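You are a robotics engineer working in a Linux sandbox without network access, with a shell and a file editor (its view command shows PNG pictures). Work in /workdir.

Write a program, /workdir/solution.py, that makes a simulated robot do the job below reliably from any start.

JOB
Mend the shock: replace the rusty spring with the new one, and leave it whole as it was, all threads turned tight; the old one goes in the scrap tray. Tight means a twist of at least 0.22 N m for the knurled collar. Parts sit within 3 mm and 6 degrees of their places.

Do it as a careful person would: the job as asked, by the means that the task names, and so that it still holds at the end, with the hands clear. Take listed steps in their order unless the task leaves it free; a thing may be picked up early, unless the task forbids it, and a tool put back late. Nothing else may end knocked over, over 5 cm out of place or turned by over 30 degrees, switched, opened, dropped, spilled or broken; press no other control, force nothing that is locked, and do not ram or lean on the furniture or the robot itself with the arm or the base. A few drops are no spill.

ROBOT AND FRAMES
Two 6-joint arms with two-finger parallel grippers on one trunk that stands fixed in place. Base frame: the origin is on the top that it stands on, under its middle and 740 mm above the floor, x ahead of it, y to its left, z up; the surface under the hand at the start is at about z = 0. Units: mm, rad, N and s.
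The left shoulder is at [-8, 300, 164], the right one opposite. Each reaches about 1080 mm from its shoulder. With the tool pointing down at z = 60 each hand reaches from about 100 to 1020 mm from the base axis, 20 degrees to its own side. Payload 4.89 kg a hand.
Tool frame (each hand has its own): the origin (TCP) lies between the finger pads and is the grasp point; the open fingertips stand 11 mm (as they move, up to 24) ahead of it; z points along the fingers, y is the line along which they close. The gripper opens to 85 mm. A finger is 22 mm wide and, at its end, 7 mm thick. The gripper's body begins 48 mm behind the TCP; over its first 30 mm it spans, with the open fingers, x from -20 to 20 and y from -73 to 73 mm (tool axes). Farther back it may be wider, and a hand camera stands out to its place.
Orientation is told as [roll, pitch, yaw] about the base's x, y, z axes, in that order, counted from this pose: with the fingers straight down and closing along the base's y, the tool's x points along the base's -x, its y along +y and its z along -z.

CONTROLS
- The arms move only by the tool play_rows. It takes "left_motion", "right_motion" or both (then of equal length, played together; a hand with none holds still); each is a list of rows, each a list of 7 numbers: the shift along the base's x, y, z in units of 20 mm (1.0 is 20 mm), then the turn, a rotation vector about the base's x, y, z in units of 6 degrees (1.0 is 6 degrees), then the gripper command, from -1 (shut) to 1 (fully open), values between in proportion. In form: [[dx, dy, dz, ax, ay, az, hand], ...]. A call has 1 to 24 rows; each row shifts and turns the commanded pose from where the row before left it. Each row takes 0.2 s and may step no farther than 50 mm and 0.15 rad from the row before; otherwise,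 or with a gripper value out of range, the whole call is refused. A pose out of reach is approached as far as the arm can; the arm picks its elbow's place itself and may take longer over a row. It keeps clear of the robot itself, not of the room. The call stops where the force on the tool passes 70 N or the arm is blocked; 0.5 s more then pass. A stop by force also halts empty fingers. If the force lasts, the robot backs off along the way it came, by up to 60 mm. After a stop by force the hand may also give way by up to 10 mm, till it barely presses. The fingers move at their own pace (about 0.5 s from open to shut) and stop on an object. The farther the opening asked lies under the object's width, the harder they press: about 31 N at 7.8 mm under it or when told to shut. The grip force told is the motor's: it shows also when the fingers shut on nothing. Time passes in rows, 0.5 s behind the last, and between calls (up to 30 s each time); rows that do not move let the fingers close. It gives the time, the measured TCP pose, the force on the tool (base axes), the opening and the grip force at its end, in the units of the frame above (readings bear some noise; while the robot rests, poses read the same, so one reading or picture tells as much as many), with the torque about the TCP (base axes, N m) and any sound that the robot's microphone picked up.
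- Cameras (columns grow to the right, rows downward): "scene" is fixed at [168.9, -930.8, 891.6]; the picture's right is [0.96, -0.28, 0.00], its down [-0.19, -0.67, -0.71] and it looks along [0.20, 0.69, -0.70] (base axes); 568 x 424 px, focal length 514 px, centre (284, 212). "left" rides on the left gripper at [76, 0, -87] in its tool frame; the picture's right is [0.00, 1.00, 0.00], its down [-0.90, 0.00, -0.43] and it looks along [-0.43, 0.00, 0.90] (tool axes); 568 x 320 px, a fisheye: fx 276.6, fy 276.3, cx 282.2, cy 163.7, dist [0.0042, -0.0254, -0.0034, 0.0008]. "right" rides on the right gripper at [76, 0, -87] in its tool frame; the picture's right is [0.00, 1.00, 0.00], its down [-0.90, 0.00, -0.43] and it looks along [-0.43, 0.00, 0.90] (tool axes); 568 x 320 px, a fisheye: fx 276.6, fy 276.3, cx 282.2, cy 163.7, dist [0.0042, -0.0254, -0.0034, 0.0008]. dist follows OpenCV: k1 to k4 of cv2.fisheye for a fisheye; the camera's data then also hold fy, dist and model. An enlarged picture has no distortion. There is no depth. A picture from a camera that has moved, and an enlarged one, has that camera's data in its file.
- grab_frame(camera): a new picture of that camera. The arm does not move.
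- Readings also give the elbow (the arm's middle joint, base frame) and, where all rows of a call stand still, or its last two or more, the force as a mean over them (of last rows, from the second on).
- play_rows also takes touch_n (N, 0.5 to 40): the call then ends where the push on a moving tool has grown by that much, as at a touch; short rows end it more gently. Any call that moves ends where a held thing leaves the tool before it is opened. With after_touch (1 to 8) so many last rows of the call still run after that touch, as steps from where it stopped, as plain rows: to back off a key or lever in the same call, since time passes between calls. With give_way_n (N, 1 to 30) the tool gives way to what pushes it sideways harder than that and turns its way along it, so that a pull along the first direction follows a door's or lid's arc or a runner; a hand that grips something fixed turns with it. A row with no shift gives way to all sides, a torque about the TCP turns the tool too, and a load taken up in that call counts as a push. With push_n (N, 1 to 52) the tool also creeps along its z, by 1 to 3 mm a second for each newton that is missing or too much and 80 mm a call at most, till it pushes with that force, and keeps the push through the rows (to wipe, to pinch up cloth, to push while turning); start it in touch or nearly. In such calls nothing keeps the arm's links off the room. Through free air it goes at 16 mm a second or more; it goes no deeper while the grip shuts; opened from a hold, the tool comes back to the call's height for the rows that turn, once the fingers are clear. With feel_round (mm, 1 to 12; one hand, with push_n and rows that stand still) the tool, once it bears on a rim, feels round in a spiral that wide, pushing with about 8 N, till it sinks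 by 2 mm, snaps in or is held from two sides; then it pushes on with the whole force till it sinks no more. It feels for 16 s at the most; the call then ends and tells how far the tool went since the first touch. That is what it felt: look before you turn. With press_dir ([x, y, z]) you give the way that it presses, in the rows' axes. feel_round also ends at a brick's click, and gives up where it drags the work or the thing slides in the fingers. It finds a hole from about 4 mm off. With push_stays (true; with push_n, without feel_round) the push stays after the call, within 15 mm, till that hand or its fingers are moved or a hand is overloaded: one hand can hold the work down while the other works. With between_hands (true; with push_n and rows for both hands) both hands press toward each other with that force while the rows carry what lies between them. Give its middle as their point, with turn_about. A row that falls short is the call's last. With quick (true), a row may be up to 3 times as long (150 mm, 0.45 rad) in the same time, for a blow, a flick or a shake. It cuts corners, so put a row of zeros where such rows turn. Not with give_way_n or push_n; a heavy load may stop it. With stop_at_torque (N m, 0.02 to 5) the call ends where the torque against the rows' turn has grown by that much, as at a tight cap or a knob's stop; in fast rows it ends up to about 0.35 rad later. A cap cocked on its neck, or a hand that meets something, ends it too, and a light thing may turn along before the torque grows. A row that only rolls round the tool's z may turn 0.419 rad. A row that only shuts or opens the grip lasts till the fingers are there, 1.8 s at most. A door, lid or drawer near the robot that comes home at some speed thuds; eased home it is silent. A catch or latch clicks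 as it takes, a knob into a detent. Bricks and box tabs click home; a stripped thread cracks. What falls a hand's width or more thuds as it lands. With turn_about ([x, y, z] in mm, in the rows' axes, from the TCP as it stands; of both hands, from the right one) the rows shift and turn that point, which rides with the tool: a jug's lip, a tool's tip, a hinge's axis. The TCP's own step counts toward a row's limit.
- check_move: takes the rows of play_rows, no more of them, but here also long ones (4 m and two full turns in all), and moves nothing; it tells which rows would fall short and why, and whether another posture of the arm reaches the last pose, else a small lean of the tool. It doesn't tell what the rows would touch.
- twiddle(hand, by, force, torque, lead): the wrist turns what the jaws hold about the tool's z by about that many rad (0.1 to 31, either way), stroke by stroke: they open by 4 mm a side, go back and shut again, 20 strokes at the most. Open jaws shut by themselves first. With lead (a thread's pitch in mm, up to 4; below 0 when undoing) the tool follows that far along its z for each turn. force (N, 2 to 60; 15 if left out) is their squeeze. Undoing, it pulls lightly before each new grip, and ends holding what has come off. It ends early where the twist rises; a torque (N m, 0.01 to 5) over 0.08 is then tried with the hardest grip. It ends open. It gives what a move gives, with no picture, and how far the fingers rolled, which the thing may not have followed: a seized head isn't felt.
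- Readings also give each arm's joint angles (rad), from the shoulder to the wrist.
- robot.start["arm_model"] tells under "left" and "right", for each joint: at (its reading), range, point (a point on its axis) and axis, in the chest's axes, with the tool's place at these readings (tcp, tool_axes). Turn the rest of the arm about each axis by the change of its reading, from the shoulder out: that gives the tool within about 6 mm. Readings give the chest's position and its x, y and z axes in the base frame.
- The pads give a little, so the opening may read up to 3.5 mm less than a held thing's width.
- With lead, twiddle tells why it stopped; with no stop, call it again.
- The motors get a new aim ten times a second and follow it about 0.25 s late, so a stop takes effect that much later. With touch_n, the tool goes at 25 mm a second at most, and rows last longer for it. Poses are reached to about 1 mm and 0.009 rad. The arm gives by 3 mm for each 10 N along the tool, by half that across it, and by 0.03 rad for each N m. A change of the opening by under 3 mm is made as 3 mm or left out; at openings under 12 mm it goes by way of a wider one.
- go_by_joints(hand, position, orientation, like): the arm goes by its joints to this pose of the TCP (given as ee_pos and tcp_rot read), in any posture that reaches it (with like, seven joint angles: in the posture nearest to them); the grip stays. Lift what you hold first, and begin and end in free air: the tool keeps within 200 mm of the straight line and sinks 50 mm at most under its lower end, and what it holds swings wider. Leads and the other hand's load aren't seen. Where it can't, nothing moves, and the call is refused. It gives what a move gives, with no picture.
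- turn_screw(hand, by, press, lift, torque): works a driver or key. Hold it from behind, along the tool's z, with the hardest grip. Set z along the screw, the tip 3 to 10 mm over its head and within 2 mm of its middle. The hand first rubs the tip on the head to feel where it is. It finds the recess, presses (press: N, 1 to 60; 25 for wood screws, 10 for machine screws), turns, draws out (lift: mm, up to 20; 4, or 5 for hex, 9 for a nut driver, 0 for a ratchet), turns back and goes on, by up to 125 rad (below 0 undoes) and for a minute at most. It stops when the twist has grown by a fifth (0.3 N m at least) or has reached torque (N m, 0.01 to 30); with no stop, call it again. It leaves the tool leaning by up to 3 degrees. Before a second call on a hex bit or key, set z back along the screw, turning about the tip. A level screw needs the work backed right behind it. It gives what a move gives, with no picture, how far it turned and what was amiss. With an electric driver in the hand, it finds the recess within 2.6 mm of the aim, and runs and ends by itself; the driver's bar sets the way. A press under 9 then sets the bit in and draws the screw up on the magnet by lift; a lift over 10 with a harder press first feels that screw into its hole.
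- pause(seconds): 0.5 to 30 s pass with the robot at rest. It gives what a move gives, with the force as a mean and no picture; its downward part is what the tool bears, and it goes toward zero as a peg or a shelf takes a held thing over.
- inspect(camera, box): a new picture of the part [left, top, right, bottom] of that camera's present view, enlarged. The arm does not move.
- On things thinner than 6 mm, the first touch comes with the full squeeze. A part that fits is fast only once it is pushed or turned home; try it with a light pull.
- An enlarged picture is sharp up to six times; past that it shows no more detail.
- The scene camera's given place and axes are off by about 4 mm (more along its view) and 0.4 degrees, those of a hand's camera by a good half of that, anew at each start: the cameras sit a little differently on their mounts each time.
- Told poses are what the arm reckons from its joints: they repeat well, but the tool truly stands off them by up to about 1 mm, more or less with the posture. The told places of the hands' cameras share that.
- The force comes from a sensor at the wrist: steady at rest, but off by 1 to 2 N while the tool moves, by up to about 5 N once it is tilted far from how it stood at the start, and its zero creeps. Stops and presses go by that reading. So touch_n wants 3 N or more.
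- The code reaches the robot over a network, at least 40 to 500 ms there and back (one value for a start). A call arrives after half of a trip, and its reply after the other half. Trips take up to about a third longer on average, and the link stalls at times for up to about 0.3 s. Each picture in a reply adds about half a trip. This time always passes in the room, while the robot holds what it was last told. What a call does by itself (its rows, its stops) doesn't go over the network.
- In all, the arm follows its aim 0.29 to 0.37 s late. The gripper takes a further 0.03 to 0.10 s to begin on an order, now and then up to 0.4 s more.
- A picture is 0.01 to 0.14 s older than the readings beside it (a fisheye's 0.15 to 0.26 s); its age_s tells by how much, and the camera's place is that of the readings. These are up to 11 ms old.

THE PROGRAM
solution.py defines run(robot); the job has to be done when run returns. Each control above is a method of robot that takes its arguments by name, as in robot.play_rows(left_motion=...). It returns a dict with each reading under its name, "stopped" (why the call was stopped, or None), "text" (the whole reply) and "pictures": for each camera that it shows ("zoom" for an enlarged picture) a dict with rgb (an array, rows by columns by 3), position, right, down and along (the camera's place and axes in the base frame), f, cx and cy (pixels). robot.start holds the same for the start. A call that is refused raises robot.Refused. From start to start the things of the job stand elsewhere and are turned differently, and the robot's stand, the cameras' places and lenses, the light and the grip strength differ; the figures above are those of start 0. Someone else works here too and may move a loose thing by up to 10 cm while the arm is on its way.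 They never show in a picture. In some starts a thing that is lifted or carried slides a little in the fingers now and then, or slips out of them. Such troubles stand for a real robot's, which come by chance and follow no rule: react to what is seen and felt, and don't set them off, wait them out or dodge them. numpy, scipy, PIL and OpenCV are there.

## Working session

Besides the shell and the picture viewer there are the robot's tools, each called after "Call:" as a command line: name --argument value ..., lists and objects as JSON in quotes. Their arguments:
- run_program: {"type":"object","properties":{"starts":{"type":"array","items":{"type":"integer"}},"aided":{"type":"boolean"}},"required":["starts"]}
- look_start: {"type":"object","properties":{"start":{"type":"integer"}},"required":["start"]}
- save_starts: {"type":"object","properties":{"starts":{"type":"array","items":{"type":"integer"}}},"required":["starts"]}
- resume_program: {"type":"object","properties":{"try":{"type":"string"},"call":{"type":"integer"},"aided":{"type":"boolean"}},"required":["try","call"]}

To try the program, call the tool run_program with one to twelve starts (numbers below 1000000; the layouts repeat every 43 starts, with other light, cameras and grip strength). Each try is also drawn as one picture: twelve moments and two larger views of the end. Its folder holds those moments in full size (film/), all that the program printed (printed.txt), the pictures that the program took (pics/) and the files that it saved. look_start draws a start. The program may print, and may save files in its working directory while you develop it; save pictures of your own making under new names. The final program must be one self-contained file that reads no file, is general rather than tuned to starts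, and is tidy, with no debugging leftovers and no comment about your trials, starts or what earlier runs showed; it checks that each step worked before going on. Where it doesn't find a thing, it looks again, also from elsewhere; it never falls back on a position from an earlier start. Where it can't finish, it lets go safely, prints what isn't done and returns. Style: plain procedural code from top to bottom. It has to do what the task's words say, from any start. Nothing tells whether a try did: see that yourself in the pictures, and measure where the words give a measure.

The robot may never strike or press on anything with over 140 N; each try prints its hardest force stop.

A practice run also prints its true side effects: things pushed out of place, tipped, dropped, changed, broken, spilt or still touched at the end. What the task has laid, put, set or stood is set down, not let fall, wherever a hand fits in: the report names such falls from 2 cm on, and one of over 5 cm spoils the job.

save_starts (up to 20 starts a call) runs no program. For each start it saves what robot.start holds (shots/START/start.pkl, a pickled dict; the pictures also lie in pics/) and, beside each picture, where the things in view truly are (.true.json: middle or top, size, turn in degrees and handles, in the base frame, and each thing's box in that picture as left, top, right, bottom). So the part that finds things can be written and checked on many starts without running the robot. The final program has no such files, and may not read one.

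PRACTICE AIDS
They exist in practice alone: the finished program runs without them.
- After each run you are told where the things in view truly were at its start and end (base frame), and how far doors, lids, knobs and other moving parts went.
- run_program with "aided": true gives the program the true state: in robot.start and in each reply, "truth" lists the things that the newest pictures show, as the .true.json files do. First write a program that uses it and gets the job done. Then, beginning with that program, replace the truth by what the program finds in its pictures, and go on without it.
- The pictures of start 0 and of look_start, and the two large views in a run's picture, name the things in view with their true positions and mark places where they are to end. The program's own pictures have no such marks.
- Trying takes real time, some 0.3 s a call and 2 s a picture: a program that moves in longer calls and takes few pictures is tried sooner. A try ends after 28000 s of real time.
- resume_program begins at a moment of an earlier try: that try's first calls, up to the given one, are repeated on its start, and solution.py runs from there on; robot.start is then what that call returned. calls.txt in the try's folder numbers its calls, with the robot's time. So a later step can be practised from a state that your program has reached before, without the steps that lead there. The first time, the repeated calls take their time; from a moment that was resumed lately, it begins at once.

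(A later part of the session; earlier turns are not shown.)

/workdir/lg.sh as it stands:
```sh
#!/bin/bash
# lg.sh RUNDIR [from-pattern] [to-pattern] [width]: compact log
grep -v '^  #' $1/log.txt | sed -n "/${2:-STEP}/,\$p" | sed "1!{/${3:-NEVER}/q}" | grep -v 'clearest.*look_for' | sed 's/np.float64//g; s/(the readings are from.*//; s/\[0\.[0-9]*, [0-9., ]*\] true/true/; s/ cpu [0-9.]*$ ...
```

Call:
run_program --starts '[301,302,303,304,305,306,307,308,309,310,311,312]'

```text
start 301: the program ran to its end; ended at 757 s after 375 calls; force stops 0; side effects: none; picture: runs/052_start301/film.png
truly, at the start (base frame, mm): new spring middle [249.0, -208.0, 48.0], turned 82.0 degrees; nylon washer middle [350.0, -150.0, 155.0], turned -90.0 degrees; knurled collar middle [350.0, -150.0, 166.0], turned -90.0 degrees; eye bush middle [350.0, -139.0, 195.0], turned 90.0 degrees; eye bush middle [350.0, -161.0, 195.0], turned 90.0 degrees; rusty spring middle [350.0, -150.0, 104.0], turned -90.0 degrees; shock scrap top [430.0, 130.0, 4.0], turned -90.0 degrees; scrap tray middle [430.0, 130.0, 18.0], turned -90.0 degrees
truly, at the end (base frame, mm): new spring middle [349.0, -150.0, 104.0], turned -89.0 degrees; nylon washer middle [350.0, -150.0, 155.0], turned -90.0 degrees; knurled collar middle [350.0, -150.0, 166.0], turned 179.0 degrees; eye bush middle [350.0, -139.0, 195.0], turned 180.0 degrees; eye bush middle [350.0, -161.0, 195.0], turned 180.0 degrees; rusty spring middle [431.0, 130.0, 52.0], turned -105.0 degrees; shock scrap top [430.0, 130.0, 4.0], turned -90.0 degrees
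The shock is mended and the rusty spring is in the scrap tray.

start 302: the program ran to its end; ended at 911 s after 544 calls; force stops 0; side effects: none; picture: runs/052_start302/film.png
truly, at the start (base frame, mm): new spring middle [270.0, -98.0, 48.0], turned 18.0 degrees; nylon washer middle [350.0, -150.0, 155.0], turned -90.0 degrees; knurled collar middle [350.0, -150.0, 166.0], turned -90.0 degrees; eye bush middle [350.0, -139.0, 195.0], turned 90.0 degrees; eye bush middle [350.0, -161.0, 195.0], turned 90.0 degrees; rusty spring middle [350.0, -150.0, 104.0], turned -90.0 degrees; shock scrap top [430.0, 130.0, 4.0], turned -90.0 degrees; leaflet middle [698.0, -362.0, 133.0], turned -85.0 degrees; scrap tray middle [430.0, 130.0, 18.0], turned -90.0 degrees
truly, at the end (base frame, mm): new spring middle [350.0, -150.0, 104.0], turned -86.0 degrees; nylon washer middle [350.0, -150.0, 155.0], turned -90.0 degrees; knurled collar middle [350.0, -150.0, 166.0], turned -172.0 degrees; eye bush middle [350.0, -139.0, 195.0], turned 0.0 degrees; eye bush middle [350.0, -161.0, 195.0], turned 0.0 degrees; rusty spring middle [431.0, 130.0, 52.0], turned -105.0 degrees; shock scrap top [430.0, 130.0, 4.0], turned -90.0 degrees
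Trying to pull out the first bush: the first bush slipped out of the fingers.
Trying to fit the new spring: the new spring slipped out of the fingers.
Trying to push in the first bush: the first bush could not be taken the right way up.
Trying to push in the first bush: the fingers missed the first bush.
The shock is mended and the rusty spring is in the scrap tray.

start 303: the program ran to its end; ended at 701 s after 369 calls; force stops 0; side effects: none; picture: runs/052_start303/film.png
truly, at the start (base frame, mm): new spring middle [371.0, -132.0, 48.0], turned 127.0 degrees; nylon washer middle [350.0, 50.0, 155.0], turned -90.0 degrees; knurled collar middle [350.0, 50.0, 166.0], turned -90.0 degrees; eye bush middle [350.0, 61.0, 195.0], turned 90.0 degrees; eye bush middle [350.0, 39.0, 195.0], turned 90.0 degrees; rusty spring middle [350.0, 50.0, 104.0], turned -90.0 degrees; shock scrap top [430.0, 330.0, 4.0], turned -90.0 degrees; scrap tray middle [430.0, 330.0, 18.0], turned -90.0 degrees; leaflet middle [721.0, -206.0, 133.0], turned -74.0 degrees
truly, at the end (base frame, mm): new spring middle [350.0, 51.0, 104.0], turned -93.0 degrees; nylon washer middle [350.0, 49.0, 155.0], turned -90.0 degrees; knurled collar middle [350.0, 50.0, 166.0], turned -168.0 degrees; eye bush middle [350.0, 61.0, 195.0], turned 180.0 degrees; eye bush middle [350.0, 39.0, 195.0], turned 180.0 degrees; rusty spring middle [429.0, 329.0, 52.0], turned -90.0 degrees; shock scrap top [430.0, 330.0, 4.0], turned -90.0 degrees
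The shock is mended and the rusty spring is in the scrap tray.

start 304: the program ran to its end; ended at 719 s after 429 calls; force stops 0; side effects: none; picture: runs/052_start304/film.png
truly, at the start (base frame, mm): new spring middle [266.0, -205.0, 48.0], turned -119.0 degrees; nylon washer middle [250.0, -50.0, 155.0], turned -90.0 degrees; knurled collar middle [250.0, -50.0, 166.0], turned -90.0 degrees; eye bush middle [250.0, -39.0, 195.0], turned 90.0 degrees; eye bush middle [250.0, -61.0, 195.0], turned 90.0 degrees; rusty spring middle [250.0, -50.0, 104.0], turned -90.0 degrees; shock scrap top [330.0, 230.0, 4.0], turned -90.0 degrees; leaflet middle [643.0, -267.0, 133.0], turned -79.0 degrees; scrap tray middle [330.0, 230.0, 18.0], turned -90.0 degrees
truly, at the end (base frame, mm): new spring middle [250.0, -49.0, 104.0], turned -90.0 degrees; nylon washer middle [250.0, -51.0, 155.0], turned -90.0 degrees; knurled collar middle [250.0, -50.0, 166.0], turned -178.0 degrees; eye bush middle [250.0, -39.0, 195.0], turned 0.0 degrees; eye bush middle [250.0, -61.0, 195.0], turned 0.0 degrees; rusty spring middle [332.0, 230.0, 52.0], turned -105.0 degrees; shock scrap top [330.0, 230.0, 4.0], turned -90.0 degrees; scrap tray middle [330.0, 230.0, 18.0], turned -90.0 degrees
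Trying to fit the new spring: the new spring slipped out of the fingers.
Trying to fit the new spring: the fingers missed the new spring.
The shock is mended and the rusty spring is in the scrap tray.

start 305: the program ran to its end; ended at 666 s after 377 calls; force stops 0; side effects: none; picture: runs/052_start305/film.png
truly, at the start (base frame, mm): new spring middle [305.0, -290.0, 48.0], turned 93.0 degrees; nylon washer middle [350.0, -50.0, 155.0], turned -90.0 degrees; knurled collar middle [350.0, -50.0, 166.0], turned -90.0 degrees; eye bush middle [350.0, -39.0, 195.0], turned 90.0 degrees; eye bush middle [350.0, -61.0, 195.0], turned 90.0 degrees; rusty spring middle [350.0, -50.0, 104.0], turned -90.0 degrees; shock scrap top [430.0, 230.0, 4.0], turned -90.0 degrees; scrap tray middle [430.0, 230.0, 18.0], turned -90.0 degrees
truly, at the end (base frame, mm): new spring middle [350.0, -50.0, 104.0], turned -91.0 degrees; nylon washer middle [350.0, -50.0, 155.0], turned -90.0 degrees; knurled collar middle [350.0, -50.0, 166.0], turned -179.0 degrees; eye bush middle [350.0, -39.0, 195.0], turned 0.0 degrees; eye bush middle [350.0, -61.0, 195.0], turned 180.0 degrees; rusty spring middle [429.0, 229.0, 52.0], turned -105.0 degrees; shock scrap top [430.0, 230.0, 4.0], turned -90.0 degrees
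The shock is mended and the rusty spring is in the scrap tray.

start 306: the program ran to its end; ended at 670 s after 375 calls; force stops 0; side effects: none; picture: runs/052_start306/film.png
truly, at the start (base frame, mm): new spring middle [492.0, -147.0, 48.0], turned -57.0 degrees; nylon washer middle [350.0, -50.0, 155.0], turned -90.0 degrees; knurled collar middle [350.0, -50.0, 166.0], turned -90.0 degrees; eye bush middle [350.0, -39.0, 195.0], turned 90.0 degrees; eye bush middle [350.0, -61.0, 195.0], turned 90.0 degrees; rusty spring middle [350.0, -50.0, 104.0], turned -90.0 degrees; shock scrap top [430.0, 230.0, 4.0], turned -90.0 degrees; leaflet middle [671.0, -200.0, 133.0], turned -94.0 degrees; scrap tray middle [430.0, 230.0, 18.0], turned -90.0 degrees
truly, at the end (base frame, mm): new spring middle [350.0, -51.0, 104.0], turned -90.0 degrees; nylon washer middle [350.0, -50.0, 155.0], turned -73.0 degrees; knurled collar middle [350.0, -50.0, 166.0], turned -168.0 degrees; eye bush middle [350.0, -39.0, 195.0], turned 0.0 degrees; eye bush middle [350.0, -61.0, 195.0], turned 180.0 degrees; rusty spring middle [431.0, 231.0, 52.0], turned -105.0 degrees; shock scrap top [430.0, 230.0, 4.0], turned -90.0 degrees
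The shock is mended and the rusty spring is in the scrap tray.

start 307: the program ran to its end; ended at 824 s after 373 calls; force stops 0; side effects: none; picture: runs/052_start307/film.png
truly, at the start (base frame, mm): new spring middle [270.0, 112.0, 48.0], turned 41.0 degrees; nylon washer middle [350.0, 150.0, 155.0], turned -90.0 degrees; knurled collar middle [350.0, 150.0, 166.0], turned -90.0 degrees; eye bush middle [350.0, 161.0, 195.0], turned 90.0 degrees; eye bush middle [350.0, 139.0, 195.0], turned 90.0 degrees; rusty spring middle [350.0, 150.0, 104.0], turned -90.0 degrees; shock scrap top [430.0, 430.0, 4.0], turned -90.0 degrees; leaflet middle [641.0, -83.0, 133.0], turned -74.0 degrees
truly, at the end (base frame, mm): new spring middle [350.0, 151.0, 104.0], turned -90.0 degrees; nylon washer middle [350.0, 150.0, 155.0], turned -90.0 degrees; knurled collar middle [350.0, 150.0, 166.0], turned -162.0 degrees; eye bush middle [350.0, 161.0, 195.0], turned 180.0 degrees; eye bush middle [350.0, 139.0, 195.0], turned 0.0 degrees; rusty spring middle [433.0, 430.0, 52.0], turned -75.0 degrees; shock scrap top [430.0, 430.0, 4.0], turned -90.0 degrees
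The shock is mended and the rusty spring is in the scrap tray.

start 308: the program ran to its end; ended at 962 s after 459 calls; force stops 1, the hardest at 70 N; side effects: none; picture: runs/052_start308/film.png
truly, at the start (base frame, mm): new spring middle [365.0, -274.0, 48.0], turned 94.0 degrees; nylon washer middle [350.0, -50.0, 155.0], turned -90.0 degrees; knurled collar middle [350.0, -50.0, 166.0], turned -90.0 degrees; eye bush middle [350.0, -39.0, 195.0], turned 90.0 degrees; eye bush middle [350.0, -61.0, 195.0], turned 90.0 degrees; rusty spring middle [350.0, -50.0, 104.0], turned -90.0 degrees; shock scrap top [430.0, 230.0, 4.0], turned -90.0 degrees; leaflet middle [677.0, -260.0, 133.0], turned -70.0 degrees; scrap tray middle [430.0, 230.0, 18.0], turned -90.0 degrees
truly, at the end (base frame, mm): new spring middle [350.0, -49.0, 104.0], turned -89.0 degrees; nylon washer middle [350.0, -51.0, 155.0], turned -90.0 degrees; knurled collar middle [350.0, -50.0, 166.0], turned -164.0 degrees; eye bush middle [350.0, -39.0, 195.0], turned 180.0 degrees; eye bush middle [350.0, -61.0, 195.0], turned 180.0 degrees; rusty spring middle [431.0, 230.0, 52.0], turned -104.0 degrees; shock scrap top [430.0, 230.0, 4.0], turned -90.0 degrees
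Trying to screw the collar tight: the left hand was stopped: stopped in row 1 (left hand): the force on the tool passed its limit at 70 N (the readings are from after the stop); the commanded pose is now the measured one.
The shock is mended and the rusty spring is in the scrap tray.

start 309: the program ran to its end; ended at 642 s after 373 calls; force stops 0; side effects: none; picture: runs/052_start309/film.png
truly, at the start (base frame, mm): new spring middle [438.0, -147.0, 48.0], turned -139.0 degrees; nylon washer middle [350.0, -150.0, 155.0], turned -90.0 degrees; knurled collar middle [350.0, -150.0, 166.0], turned -90.0 degrees; eye bush middle [350.0, -139.0, 195.0], turned 90.0 degrees; eye bush middle [350.0, -161.0, 195.0], turned 90.0 degrees; rusty spring middle [350.0, -150.0, 104.0], turned -90.0 degrees; shock scrap top [430.0, 130.0, 4.0], turned -90.0 degrees; scrap tray middle [430.0, 130.0, 18.0], turned -90.0 degrees; leaflet middle [731.0, -289.0, 133.0], turned -97.0 degrees
truly, at the end (base frame, mm): new spring middle [350.0, -150.0, 104.0], turned -89.0 degrees; nylon washer middle [349.0, -150.0, 155.0], turned -90.0 degrees; knurled collar middle [350.0, -150.0, 166.0], turned -160.0 degrees; eye bush middle [350.0, -139.0, 195.0], turned 180.0 degrees; eye bush middle [350.0, -161.0, 195.0], turned 0.0 degrees; rusty spring middle [429.0, 132.0, 52.0], turned -105.0 degrees; shock scrap top [430.0, 130.0, 4.0], turned -90.0 degrees
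The shock is mended and the rusty spring is in the scrap tray.

start 310: the program ran to its end; ended at 745 s after 413 calls; force stops 0; side effects: none; picture: runs/052_start310/film.png
truly, at the start (base frame, mm): new spring middle [436.0, -142.0, 48.0], turned 2.0 degrees; nylon washer middle [350.0, 50.0, 155.0], turned -90.0 degrees; knurled collar middle [350.0, 50.0, 166.0], turned -90.0 degrees; eye bush middle [350.0, 61.0, 195.0], turned 90.0 degrees; eye bush middle [350.0, 39.0, 195.0], turned 90.0 degrees; rusty spring middle [350.0, 50.0, 104.0], turned -90.0 degrees; shock scrap top [430.0, 330.0, 4.0], turned -90.0 degrees; leaflet middle [666.0, -228.0, 133.0], turned -89.0 degrees; scrap tray middle [430.0, 330.0, 18.0], turned -90.0 degrees
truly, at the end (base frame, mm): new spring middle [350.0, 51.0, 104.0], turned -88.0 degrees; nylon washer middle [350.0, 50.0, 155.0], turned -107.0 degrees; knurled collar middle [350.0, 50.0, 166.0], turned -165.0 degrees; eye bush middle [350.0, 61.0, 195.0], turned 0.0 degrees; eye bush middle [350.0, 39.0, 195.0], turned 180.0 degrees; rusty spring middle [429.0, 329.0, 52.0], turned -91.0 degrees; shock scrap top [430.0, 330.0, 4.0], turned -90.0 degrees
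Trying to fit the washer: the fingers missed the washer.
The shock is mended and the rusty spring is in the scrap tray.

start 311: the program ran to its end; ended at 728 s after 376 calls; force stops 0; side effects: none; picture: runs/052_start311/film.png
truly, at the start (base frame, mm): new spring middle [476.0, -164.0, 48.0], turned -67.0 degrees; nylon washer middle [350.0, -50.0, 155.0], turned -90.0 degrees; knurled collar middle [350.0, -50.0, 166.0], turned -90.0 degrees; eye bush middle [350.0, -39.0, 195.0], turned 90.0 degrees; eye bush middle [350.0, -61.0, 195.0], turned 90.0 degrees; rusty spring middle [350.0, -50.0, 104.0], turned -90.0 degrees; shock scrap top [430.0, 230.0, 4.0], turned -90.0 degrees; leaflet middle [722.0, -266.0, 133.0], turned -98.0 degrees; scrap tray middle [430.0, 230.0, 18.0], turned -90.0 degrees
truly, at the end (base frame, mm): new spring middle [350.0, -50.0, 104.0], turned -89.0 degrees; nylon washer middle [350.0, -50.0, 155.0], turned -90.0 degrees; knurled collar middle [350.0, -50.0, 166.0], turned -180.0 degrees; eye bush middle [350.0, -39.0, 195.0], turned 0.0 degrees; eye bush middle [350.0, -61.0, 195.0], turned 0.0 degrees; rusty spring middle [432.0, 229.0, 52.0], turned -104.0 degrees
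The shock is mended and the rusty spring is in the scrap tray.

start 312: the program ran to its end; ended at 638 s after 381 calls; force stops 0; side effects: none; picture: runs/052_start312/film.png
truly, at the start (base frame, mm): new spring middle [195.0, 125.0, 48.0], turned -81.0 degrees; nylon washer middle [350.0, 150.0, 155.0], turned -90.0 degrees; knurled collar middle [350.0, 150.0, 166.0], turned -90.0 degrees; eye bush middle [350.0, 161.0, 195.0], turned 90.0 degrees; eye bush middle [350.0, 139.0, 195.0], turned 90.0 degrees; rusty spring middle [350.0, 150.0, 104.0], turned -90.0 degrees; shock scrap top [430.0, 430.0, 4.0], turned -90.0 degrees; leaflet middle [695.0, -67.0, 133.0], turned -72.0 degrees
truly, at the end (base frame, mm): new spring middle [349.0, 150.0, 104.0], turned -90.0 degrees; nylon washer middle [350.0, 149.0, 155.0], turned -82.0 degrees; knurled collar middle [350.0, 150.0, 166.0], turned -167.0 degrees; eye bush middle [350.0, 161.0, 195.0], turned 180.0 degrees; eye bush middle [350.0, 139.0, 195.0], turned 180.0 degrees; rusty spring middle [433.0, 429.0, 52.0], turned -75.0 degrees; shock scrap top [430.0, 430.0, 4.0], turned -90.0 degrees
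The shock is mended and the rusty spring is in the scrap tray.
```

```bash
cd /workdir; md5sum solution.py; grep -n "STEP\|PRINT" runs/052_start308/log.txt | cut -c1-200; echo; n=$(grep -n "PRINT Trying to screw" runs/052_start308/log.txt | head -1 | cut -d: -f1); sed -n "$((n-40)),$((n+25))p" runs/052_start308/log.txt | cut -c1-260
```

```text
b5bef571edfbb05835f4ae4a560edf4f  solution.py
1:STEP make room for the left arm call 0 t 0.0
5:STEP find the shock and the scrap tray call 3 t 9.4
39:STEP find the new spring call 26 t 41.5
45:STEP pull out the first bush call 29 t 49.3
64:STEP pull out the second bush call 45 t 84.3
85:STEP take off the collar call 63 t 124.2
147:STEP lift off the washer call 122 t 263.9
167:STEP see how the rusty spring is turned call 139 t 299.1
172:STEP put the rusty spring in the scrap tray call 142 t 304.0
209:STEP fit the new spring call 170 t 354.2
246:STEP fit the washer call 200 t 418.4
280:STEP screw the collar tight call 227 t 467.8
343:PRINT Trying to screw the collar tight: the left hand was stopped: stopped in row 1 (left hand): the force on the tool passed its limit at 70 N (the readings are from after the stop); the commande
442:STEP push in the first bush call 379 t 818.5
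478:STEP push in the second bush call 408 t 866.4
519:STEP squeeze the bushes home call 442 t 927.5
530:STEP see that the rusty spring is still in the tray call 452 t 949.1
540:PRINT The shock is mended and the rusty spring is in the scrap tray.
541:STEP take the hands clear call 458 t 959.5

  #246 inspect left
* check_hold collar inhand [2.5, -0.0, 17.5] ax [0.01, 0.002, -1.0] ph 135 world [351.4, -53.4, 222.4] [0.93] true [] cpu 0.0
  #247 506.4 l [350.1, -49.8, 239.0] [0.0, -0.002, 1.927] F [-0.2, 0.1, 0.1] Tz 0.01 w 50.9 25.8 
  #248 507.7 l [349.4, -48.5, 238.7] [0.0, -0.002, 1.927] F [-0.4, 0.2, -0.2] Tz 0.0 w 50.9 26.1 
  #249 511.6 l [349.7, -48.8, 197.2] [0.0, -0.002, 1.927] F [-0.2, 0.2, 0.1] Tz 0.01 w 50.9 25.5 
  #250 513.7 l [349.2, -48.9, 193.0] [0.001, -0.002, 1.927] F [-0.1, 0.0, 0.8] Tz 0.01 w 50.9 25.8 stopped in row 6 (left hand): TOUCH
  #251 514.9 l [349.2, -48.9, 193.0] [0.001, -0.002, 1.927] F [-0.3, 0.7, 3.3] Tz 0.01 w 50.9 25.5 
  #252 519.9 l [350.0, -50.5, 191.5] [0.004, 0.007, 2.812] F [1.0, -7.8, 1.1] Tz 0.03 w 50.5 24.2 
  #253 521.3 l [350.0, -50.5, 191.5] [0.004, 0.007, 2.812] F [2.6, -4.8, -4.9] Tz 0.01 w 50.5 24.4 
  #254 522.5 l [350.0, -50.5, 191.5] [0.004, 0.007, 2.81] F [1.5, -3.9, 2.1] Tz 0.01 w 50.5 24.3 
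  #255 524.4 l [350.0, -50.6, 191.4] [0.002, 0.007, 2.808] F [0.1, 0.5, 0.2] Tz 0.0 w 64.2 0.1 
  #256 528.3 l [349.7, -48.8, 190.2] [0.002, 0.002, 1.934] F [0.0, 0.1, 0.3] Tz 0.01 w 64.2 0.1 
  #257 529.5 l [349.7, -50.8, 191.0] [0.002, 0.002, 1.929] F [-0.1, 0.4, 0.1] Tz 0.0 w 64.2 0.1 
  #258 531.9 l [349.7, -51.1, 191.4] [0.002, 0.003, 1.929] F [-0.1, 0.2, 0.3] Tz 0.0 w 49.8 25.8 
  #259 535.7 l [349.8, -50.2, 190.0] [0.005, 0.002, 2.814] F [-4.2, 2.4, 3.1] Tz 0.04 w 48.6 23.7 
  #260 537.6 l [349.8, -50.2, 190.0] [0.005, 0.002, 2.81] F [-0.2, 0.1, 0.5] Tz 0.0 w 63.8 0.0 
  #261 541.4 l [350.7, -50.5, 189.9] [0.004, 0.003, 1.935] F [-0.2, -0.1, 0.3] Tz 0.0 w 63.8 0.1 
  #262 542.6 l [350.6, -50.5, 189.9] [0.003, 0.003, 1.931] F [-0.3, 0.0, 0.4] Tz 0.0 w 63.8 0.1 
  #263 544.6 l [349.8, -51.0, 189.9] [0.005, 0.0, 1.931] F [-2.7, 1.5, 1.2] Tz 0.03 w 50.9 25.8 
  #264 548.5 l [350.2, -50.3, 188.7] [0.0, 0.005, 2.819] F [-0.8, -0.1, 0.8] Tz 0.04 w 50.9 26.1 
  #265 550.0 l [350.2, -50.3, 188.6] [0.0, 0.005, 2.817] F [-0.1, 0.0, 0.4] Tz 0.0 w 63.8 0.0 
  #266 553.8 l [350.7, -50.7, 188.1] [0.005, 0.004, 1.934] F [0.1, 0.5, 0.1] Tz 0.0 w 63.8 0.0 
  #267 555.1 l [350.7, -50.8, 188.1] [0.002, 0.005, 1.93] F [-0.6, 0.1, 0.2] Tz 0.0 w 63.8 0.0 
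  #268 556.3 l [351.1, -50.8, 189.2] [-0.004, -0.002, 1.93] F [-0.2, 0.2, 0.3] Tz -0.01 w 63.8 0.0 
  #269 558.4 l [349.9, -51.5, 189.4] [-0.002, -0.002, 1.93] F [-0.7, 0.6, 3.1] Tz -0.01 w 48.3 25.6 
  #270 562.3 l [350.6, -50.7, 188.2] [-0.002, 0.003, 2.808] F [-0.5, 1.2, 3.1] Tz 0.03 w 48.3 25.2 
  #271 563.8 l [350.7, -50.8, 186.9] [-0.002, 0.003, 2.813] F [-0.1, 0.3, 0.4] Tz 0.0 w 63.8 0.1 
  #272 567.6 l [350.8, -50.9, 187.2] [0.004, 0.002, 1.93] F [-0.4, 0.2, 0.2] Tz 0.02 w 63.8 0.1 
  #273 568.9 l [350.7, -50.9, 187.1] [0.003, 0.002, 1.925] F [-0.3, 0.0, 0.3] Tz 0.01 w 63.8 0.1 
  #274 570.9 l [349.9, -51.2, 187.5] [0.003, 0.0, 1.925] F [0.3, 0.4, 0.7] Tz 0.03 w 50.9 25.7 
  #275 574.7 l [350.3, -50.6, 186.4] [0.002, 0.002, 2.806] F [0.3, 4.1, 0.6] Tz 0.03 w 50.9 26.2 
  #276 576.1 l [350.3, -50.6, 186.4] [0.002, 0.002, 2.815] F [-0.1, 0.5, 0.4] Tz 0.0 w 63.8 0.1 
  #277 580.1 l [350.0, -51.2, 186.1] [-0.002, 0.0, 1.927] F [-0.2, -0.2, 0.6] Tz 0.0 w 63.8 0.0 
  #278 581.4 l [350.0, -51.2, 186.0] [-0.002, 0.0, 1.928] F [0.1, 0.0, 0.3] Tz 0.0 w 63.8 0.0 
  #279 583.5 l [349.9, -51.3, 186.3] [0.0, 0.0, 1.927] F [0.0, -0.1, 0.6] Tz -0.01 w 50.2 24.9 
  #280 587.3 l [349.8, -50.4, 185.1] [0.002, 0.0, 2.805] F [-4.4, 1.9, 3.3] Tz 0.03 w 48.3 22.3 
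  #281 589.1 l [349.8, -50.3, 185.1] [0.002, 0.0, 2.802] F [-0.1, 0.0, 0.6] Tz 0.0 w 63.8 0.1 
  #282 593.0 l [350.5, -51.1, 184.6] [-0.002, -0.002, 1.932] F [0.0, 0.6, 0.7] Tz 0.02 w 63.8 0.1 
  #283 594.2 l [350.5, -51.2, 184.6] [-0.002, -0.002, 1.927] F [0.0, 0.2, 0.3] Tz 0.02 w 63.8 0.2 
  #284 595.5 l [349.9, -51.3, 184.9] [0.0, 0.0, 1.927] F [-0.3, -0.2, 0.6] Tz 0.02 w 50.9 0.1 stopped in row 1 (left hand): the force on the tool passed its limit at 70 N (the readings are from after the stop); the commanded pose is now the measured one
PRINT Trying to screw the collar tight: the left hand was stopped: stopped in row 1 (left hand): the force on the tool passed its limit at 70 N (the readings are from after the stop); the commanded pose is now the measured one.
  #285 596.9 l [349.9, -51.3, 184.8] [0.0, 0.0, 1.927] F [-0.2, 0.2, 0.2] Tz 0.03 w 66.9 0.0 
  #286 598.7 l [349.8, -51.1, 254.8] [0.0, 0.0, 1.927] F [0.2, 0.2, 0.0] Tz -0.01 w 66.9 0.0 
  #287 600.7 l [349.9, -51.3, 254.8] [-0.002, -0.004, -0.004] F [-0.5, 0.4, 0.3] Tz 0.01 w 84.7 0.0 
  #288 601.9 l [349.9, -51.2, 254.7] [-0.002, -0.003, 0.0] F [-0.5, 0.2, 0.4] Tz -0.01 w 84.7 0.1 
  #289 inspect left
* look_on_shock collar [350.5, -51.0, 167.8] ax [0.0, 0.0, 1.0] ph 0 [0.88] true [] cpu 0.1
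  #290 605.7 l [350.3, -51.1, 255.1] [0.002, 0.002, 2.803] F [-0.2, 0.4, 0.2] Tz 0.0 w 84.7 0.2 
  #291 606.9 l [350.4, -51.0, 255.1] [0.002, 0.002, 2.805] F [-0.2, 0.2, 0.3] Tz 0.0 w 84.7 0.0 
  #292 608.3 l [350.6, -51.0, 223.1] [0.002, 0.002, 2.805] F [-0.2, 0.3, 0.4] Tz 0.03 w 84.7 0.0 
  #293 609.8 l [350.6, -51.0, 222.7] [0.002, 0.002, 2.805] F [0.1, 0.3, 0.4] Tz 0.02 w 63.8 0.0 
  #294 611.1 l [350.6, -51.1, 197.1] [0.0, 0.0, 2.805] F [-0.1, -0.1, 0.5] Tz 0.02 w 63.8 0.0 
  #295 613.5 l [350.8, -51.1, 183.6] [0.002, 0.002, 2.805] F [-0.2, 0.0, 0.9] Tz 0.02 w 63.8 0.0 
  #296 614.9 l [350.8, -51.1, 183.7] [0.002, 0.002, 2.805] F [-0.1, 0.3, 0.8] Tz 0.02 w 63.8 0.1 
  #297 616.9 l [351.0, -50.7, 184.0] [0.002, 0.004, 2.805] F [3.8, -1.1, 0.8] Tz 0.03 w 48.3 25.6 
  #298 620.7 l [350.1, -51.7, 185.0] [0.002, 0.004, 1.927] F [-0.3, -3.3, -0.3] Tz -0.01 w 48.3 25.4 
  #299 622.2 l [350.5, -50.6, 185.0] [-0.004, -0.002, 1.927] F [-0.3, 0.1, 0.4] Tz 0.02 w 63.8 0.1 
  #300 626.2 l [350.4, -50.8, 184.8] [0.0, -0.004, 2.808] F [0.0, -0.2, 0.3] Tz 0.0 w 63.8 0.1 
  #301 627.6 l [350.5, -50.9, 184.8] [0.0, -0.004, 2.808] F [-0.1, 0.3, 0.3] Tz 0.01 w 63.8 0.1 
  #302 629.6 l [350.6, -50.6, 185.0] [-0.002, -0.004, 2.808] F [-0.2, -0.2, 0.4] Tz 0.0 w 50.9 25.5 
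  #303 633.6 l [350.1, -51.2, 186.5] [0.002, 0.002, 1.927] F [-3.5, -1.3, 0.6] Tz -0.03 w 50.9 25.8 
  #304 635.2 l [350.1, -51.2, 186.5] [0.002, 0.002, 1.927] F [-0.2, 0.2, 0.4] Tz 0.01 w 63.8 0.1 
  #305 639.1 l [350.3, -51.1, 186.1] [-0.002, -0.003, 2.808] F [-0.5, 0.3, 0.6] Tz 0.02 w 63.8 0.1 
  #306 640.4 l [350.3, -51.1, 186.2] [-0.002, -0.002, 2.814] F [0.0, 0.1, 0.4] Tz 0.03 w 63.8 0.0 
  #307 642.4 l [350.5, -50.7, 186.7] [-0.004, -0.002, 2.806] F [-0.4, 0.4, 0.6] Tz -0.01 w 50.2 25.6 
  #308 646.2 l [349.7, -51.0, 187.9] [0.0, 0.003, 1.93] F [-2.3, 2.2, 0.8] Tz -0.04 w 48.3 22.7 
```

```bash
cd /workdir; ./lg.sh runs/052_start302 'STEP push in the first bush' 'STEP push in the second' 170
```

```text
STEP push in the b1 call 338 t 593.8
* fit b1 [480.1,-63.2,9.3] ax [0.859,-0.511,0] ph -30 0.83 true []
* clearest b1 left [469.6,-56.9,28.5] yaw -30 pitch -0.55 crowd 1 from take_from_bench
* precheck [0.3,0.7,0] [0.87]
* check_hold b1 inhand [-0.6,0,22.2] ax [-0.864,-0.005,0.504] ph 0 world [480.5,-62.2,66.6] [0.96] true []
* clearest b1 left [465.8,-58.1,28.1] yaw -30 pitch -0.53 crowd 0 from set_down
* fit b1 [476.7,-63.4,9.3] ax [0.871,-0.492,0] ph -29 0.83 true []
* clearest b1 left [466,-57.3,28.5] yaw -29 pitch -0.55 crowd 1 from take_from_bench
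* precheck [-0.1,0.3,0] [0.83]
* check_hold b1 inhand [-0.5,0,21.9] ax [-0.864,-0.003,0.503] ph 0 world [477.1,-62.9,65.9] [0.96] true []
* clearest b1 left [466.1,-58.3,28] yaw -30 pitch -0.53 crowd 0 from set_down
* fit b1 [477.2,-63.1,9.3] ax [0.86,-0.511,0] ph -30 0.86 true []
* clearest b1 left [466.6,-56.9,28.5] yaw -30 pitch -0.55 crowd 1 from take_from_bench
* precheck [0.3,0.3,0] [0.81]
* check_hold b1 inhand [-0.3,0,22.1] ax [-0.866,-0.004,0.5] ph 0 world [477.1,-62.3,66.1] [0.97] true []
* clearest b1 left [466.2,-58.3,28.3] yaw -30 pitch -0.52 crowd 0 from set_down
* fit b1 [477.1,-63.4,9.3] ax [0.868,-0.496,0] ph -29 0.83 true []
* clearest b1 left [466.5,-57.3,28.5] yaw -29 pitch -0.55 crowd 1 from take_from_bench
* precheck [-0.6,0.9,0] [0.85]
* check_hold b1 inhand [-1.1,0,23.3] ax [-0.865,0.002,0.502] ph 0 world [477.3,-62.5,65.9] [0.96] true []
* clearest b1 left [465,-57.7,28.9] yaw -30 pitch -0.53 crowd 0 from set_down
PRINT Trying to push in the b1: the b1 could not be taken the right way up.
* fit b1 [476.5,-62.9,9.3] ax [0.856,-0.517,0] ph -31 0.85 true []
* fit b1 [476.6,-62.7,9.3] ax [0.876,-0.483,0] ph -28 0.82 true []
* clearest b1 left [479.1,-64,26.3] yaw -118 pitch 0.00 crowd 0 from take_from_bench
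* precheck [0.4,0.6,0] [0.84]
PRINT Trying to push in the b1: the fingers missed the b1.
* fit b1 [474.7,-78.9,9.3] ax [0.351,0.937,0] ph 69 0.07 true []
* likenesses b1 patch [534.6,-4.7,0] -> [([511,77,9],0.53)] true []
* likenesses b1 patch [534.6,-120.7,0] -> [] true []
* likenesses b1 patch [418.6,-4.7,0] -> [([420,-32,0],0.85)] true []
* likenesses b1 patch [418.6,-120.7,0] -> [] true []
* fit b1 [417.6,-28.2,9.3] ax [0.787,-0.617,0] ph -38 0.86 true []
* fit b1 [417.3,-28,9.3] ax [0.778,-0.628,0] ph -38 0.87 true []
* fit b1 [417.3,-28.1,9.3] ax [0.779,-0.627,0] ph -38 0.85 true []
* clearest b1 left [413,-24.6,26.3] yaw -38 pitch 0.00 crowd 0 from take_from_bench
* precheck [-0,0.1,0] [0.9]
* check_hold b1 inhand [-5.4,0,17.7] ax [-1,-0.003,0.01] ph -22 world [351.6,-120.5,238.8] [0.91] true []
* look_on_shock b1 [351.2,-133.2,196.6] ax [-0.001,-1,0] ph -90 [0.99] true []
STEP push in the b2 call 498 t 839.9
```

```bash
cd /workdir; ./lg.sh runs/052_start302 'STEP pull out the first bush' 'STEP pull out the second' 170; echo; n=$(grep -n "PRINT Trying to push in the first bush: the fingers missed" runs/052_start302/log.txt | head -1 | cut -d: -f1); sed -n "$((n-12)),$((n+2))p" runs/052_start302/log.txt | cut -c1-200; echo; ./lg.sh runs/052_start304 'STEP fit the new spring' 'STEP fit the washer' 170; echo; ./lg.sh runs/052_start310 'STEP fit the washer' 'STEP screw' 170
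```

```text
STEP pull out the b1 call 29 t 38.5
* check_hold b1 inhand [-5.7,0,17.6] ax [-1,0.001,-0.012] ph 157 world [351.2,-114.9,237.5] [0.91] true []
* clearest b1 left [471.2,-61.2,27] yaw -30 pitch 0.01 crowd 0 from set_down
PRINT Trying to pull out the b1: the b1 slipped out of the fingers.
* likenesses b1 patch [529.1,-2.5,0] -> [([480,-64,7],0.74),([480,-68,0],0.73)] true []
* likenesses b1 patch [529.1,-118.5,0] -> [([480,-64,9],0.72),([480,-68,0],0.72)] true []
* likenesses b1 patch [413.1,-2.5,0] -> [([480,-64,9],0.67),([480,-68,0],0.69)] true []
* likenesses b1 patch [413.1,-118.5,0] -> [([481,-64,8],0.67),([480,-68,0],0.71)] true []
* fit b1 [480.1,-62.7,9.3] ax [0.874,-0.487,0] ph -29 0.88 true []
* fit b1 [480.5,-62,9.3] ax [0.872,-0.489,0] ph -29 0.82 true []
STEP pull out the b2 call 57 t 85.1

  #439 750.2 l [476.4, -63.0, 256.0] [0.004, -0.002, -0.522] F [-1.0, 0.3, 0.0] Tz 0.0 w 36.0 0.1 
  #440 751.8 l [476.6, -62.9, 255.5] [0.004, -0.002, -2.073] F [-0.8, 0.2, 0.1] Tz -0.01 w 36.0 0.1 
  #441 752.7 l [479.5, -63.8, 255.3] [0.004, 0.0, -2.072] F [-0.8, 0.5, 0.1] Tz 0.0 w 36.0 0.1 
  #442 754.9 l [479.8, -64.1, 81.6] [0.0, 0.0, -2.072] F [-0.8, 0.2, 0.6] Tz -0.02 w 36.0 0.1 
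  #443 inspect left
* precheck [0.4, 0.6, 0.0] [0.84]
  #444 756.0 l [479.4, -63.9, 87.0] [0.0, 0.0, -2.072] F [-0.4, 0.2, -0.1] Tz -0.03 w 36.0 0.2 
  #445 757.0 l [479.7, -62.9, 87.5] [0.0, 0.0, -2.072] F [-0.6, 0.2, 0.1] Tz -0.02 w 36.0 0.0 
  #446 757.9 l [479.8, -63.0, 62.2] [0.0, 0.0, -2.072] F [-1.0, 0.4, 0.5] Tz 0.01 w 36.0 0.1 
  #447 762.3 l [480.1, -63.0, 26.7] [0.0, 0.0, -2.072] F [-0.9, 0.8, 0.7] Tz -0.01 w 36.0 0.0 
  #448 763.2 l [480.1, -63.0, 26.9] [0.0, 0.0, -2.072] F [-0.8, 0.6, 0.7] Tz 0.0 w 36.0 0.0 
  #449 764.4 l [480.1, -63.0, 26.8] [0.0, 0.0, -2.072] F [-1.0, 0.5, 0.5] Tz -0.01 w 0.0 19.5 
PRINT Trying to push in the first bush: the fingers missed the first bush.
  #450 767.5 l [479.6, -62.7, 256.0] [0.002, 0.0, -2.072] F [-0.8, 0.1, -0.2] Tz -0.01 w 0.0 19.8 
* clearest first bush left [476.6, -62.7, 125.0] yaw -30 pitch 0.00 crowd 0 from look_for cpu 0.2

STEP fit the new spring call 170 t 296.0
* fit new spring [266,-206.7,47.3] ax [0,0,1] ph 62 0.85 true []
* clearest new spring left [266,-206.7,105.3] yaw -45 pitch 0.00 crowd 0 from take_from_bench
* precheck [-0.1,-0.3,0] [0.91]
PRINT Trying to fit the new spring: the new spring slipped out of the fingers.
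* colour_guesses new spring [[264,-208,0],[264,-268,0],[268,-148,0],[604,-284,0]]
* fit new spring [264.3,-207.5,47.8] ax [0,0,1] ph 63 0.79 true []
* fit new spring [264.4,-207.4,47.6] ax [0,0,1] ph 63 0.84 true []
* clearest new spring left [264.4,-207.4,105.6] yaw -75 pitch 0.00 crowd 0 from take_from_bench
* precheck [0.5,0.1,0] [0.88]
PRINT Trying to fit the new spring: the fingers missed the new spring.
* fit new spring [326,-192,46.3] ax [0,0,1] ph 50 0.80 true []
* fit new spring [325.8,-191.8,47.8] ax [0,0,1] ph 70 0.90 true []
* fit new spring [325.9,-191.7,47.7] ax [0,0,1] ph 71 0.86 true []
* clearest new spring left [325.9,-191.7,105.7] yaw -135 pitch 0.00 crowd 0 from take_from_bench
* precheck [-0.7,0.1,0] [0.88]
* check_hold new spring inhand [0.1,0,57] ax [0.007,0.002,-1] ph -26 world [249.7,-51.4,263.9] [0.93] true []
* look_on_shock new spring [249.9,-50.4,104.8] ax [0,0,1] ph 89 true []
STEP fit the washer call 253 t 418.9

STEP fit the washer call 202 t 370.5
* fit washer [571,100.3,4.3] ax [0,0,1] ph 0 0.96 [0.96] true []
* clearest washer left [571,100.3,23.3] yaw -30 pitch 0.00 crowd 0 from take_from_bench
* precheck [0.5,0.1,0] [0.96]
PRINT Trying to fit the washer: the fingers missed the washer.
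* fit washer [561.6,119.1,25] ax [-0.969,0.247,0] ph 165 0.08 true []
* likenesses washer patch [629,158.3,0] -> [([579,167,4],0.79)] true []
* likenesses washer patch [629,42.3,0] -> [([617,-8,23],0.31),([642,-7,25],0.33),([666,-6,26],0.35)] true []
* likenesses washer patch [513,158.3,0] -> [([580,168,3],0.79)] true []
* likenesses washer patch [513,42.3,0] -> [] true []
* fit washer [579.7,167.7,4.3] ax [0,0,1] ph 0 0.98 true []
* fit washer [579.5,168,4.3] ax [0,0,1] ph 0 0.97 [0.97] true []
* fit washer [579.9,167.7,4.3] ax [0,0,1] ph 0 0.96 [0.96] true []
* clearest washer left [579.9,167.7,23.3] yaw -15 pitch 0.00 crowd 0 from take_from_bench
* precheck [0.1,0.1,0] [0.98]
* check_hold washer inhand [-0.3,0,20.2] ax [0.017,0,-1] ph 164 world [350.8,50.6,219.9] [0.76] true []
* look_on_shock washer [349.3,51.1,156] ax [0,0,1] ph 0 [0.73] true []
STEP screw the collar tight call 266 t 476.2
```

```bash
cd /workdir; grep -h "passed its limit" runs/*/log.txt 2>/dev/null | grep '^  #' | cut -c1-150 | head -30; echo; grep -l "passed its limit" runs/*/log.txt; ls runs/*/log.txt | wc -l
```

```text
  #82 121.9 l [388.1, 72.1, 154.3] [-0.023, 0.001, 3.004] F [2.9, -1.9, 0.7] Tz 0.1 w 64.8 1.6 stopped in row 5 (left hand): the force on the tool pas
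  #83 123.1 l [388.6, 72.1, 169.4] [-0.023, 0.016, 2.997] F [1.2, -0.2, 0.4] Tz 0.02 w 64.4 0.1 stopped in row 3 (left hand): the force on the tool pa
  #564 1088.9 l [314.0, -41.1, 79.6] [-0.03, -0.339, -0.047] F [-1.8, 2.8, 5.1] Tz -0.19 w 37.7 0.2 stopped in row 1 (left hand): the force on the too
  #652 1248.2 r [309.0, -39.5, 181.1] [-0.017, -0.606, -0.049] F [0.2, -0.6, -0.7] Tz 0.05 w 42.5 0.0 stopped in row 10 (right hand): the force on the
  #720 1378.2 l [317.8, -45.9, 169.7] [-0.037, 0.524, -0.051] F [0.0, -0.1, 1.1] Tz 0.07 w 36.0 0.5 stopped in row 10 (left hand): the force on the to
  #368 663.9 l [308.8, 39.3, 78.5] [-0.009, -0.319, 0.002] F [-2.5, 0.6, 2.3] Tz 0.0 w 36.3 0.3 stopped in row 1 (left hand): the force on the tool pa
  #406 737.8 l [323.9, 50.2, 167.1] [-0.012, 0.541, -0.017] F [-0.5, 0.7, 6.9] Tz -0.02 w 43.7 15.6 stopped in row 10 (left hand): the force on the to
  #454 823.2 r [309.7, 42.7, 78.8] [0.04, -0.319, -0.005] F [-1.2, 1.4, 3.4] Tz 0.01 w 35.9 0.0 stopped in row 1 (right hand): the force on the tool p
  #495 904.5 l [311.3, 50.2, 218.2] [-0.006, 0.557, -1.581] F [3.4, 3.0, 3.7] Tz 0.3 w 36.3 0.0 stopped in row 8 (left hand): the force on the tool pa
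  #534 973.4 l [320.8, 47.9, 169.2] [-0.021, -0.557, -3.117] F [0.6, 1.9, 4.7] Tz 0.05 w 49.2 0.0 stopped in row 10 (left hand): the force on the tool
  #572 1047.8 l [321.2, 47.6, 180.9] [0.035, -0.352, 0.005] F [-0.3, 0.8, -0.5] Tz -0.09 w 50.3 0.3 stopped in row 10 (left hand): the force on the to
  #464 959.9 l [219.4, -54.2, 190.9] [0.033, -0.333, -0.002] F [1.1, -2.2, 3.2] Tz 0.06 w 39.6 0.0 stopped in row 10 (left hand): the force on the too
  #706 1629.5 l [321.0, -52.9, 182.0] [0.024, -0.334, 0.007] F [-1.4, -0.7, -1.8] Tz -0.22 w 48.4 1.0 stopped in row 10 (left hand): the force on the 
  #744 1716.3 l [318.0, -51.0, 170.8] [-0.012, 0.552, 0.011] F [0.2, -2.2, 1.5] Tz -0.15 w 31.9 0.0 stopped in row 11 (left hand): the force on the to
  #352 726.1 l [375.7, -179.1, 244.5] [-0.073, -0.018, -1.033] F [0.6, -0.2, 0.6] Tz -0.01 w 85.3 0.2 stopped in row 4 (left hand): the force on the t
  #284 595.5 l [349.9, -51.3, 184.9] [0.0, 0.0, 1.927] F [-0.3, -0.2, 0.6] Tz 0.02 w 50.9 0.1 stopped in row 1 (left hand): the force on the tool pass

runs/018_start2/log.txt
runs/024_start10/log.txt
runs/024_start2/log.txt
runs/024_start3/log.txt
runs/024_start7/log.txt
runs/026_start16/log.txt
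runs/052_start308/log.txt
156
```

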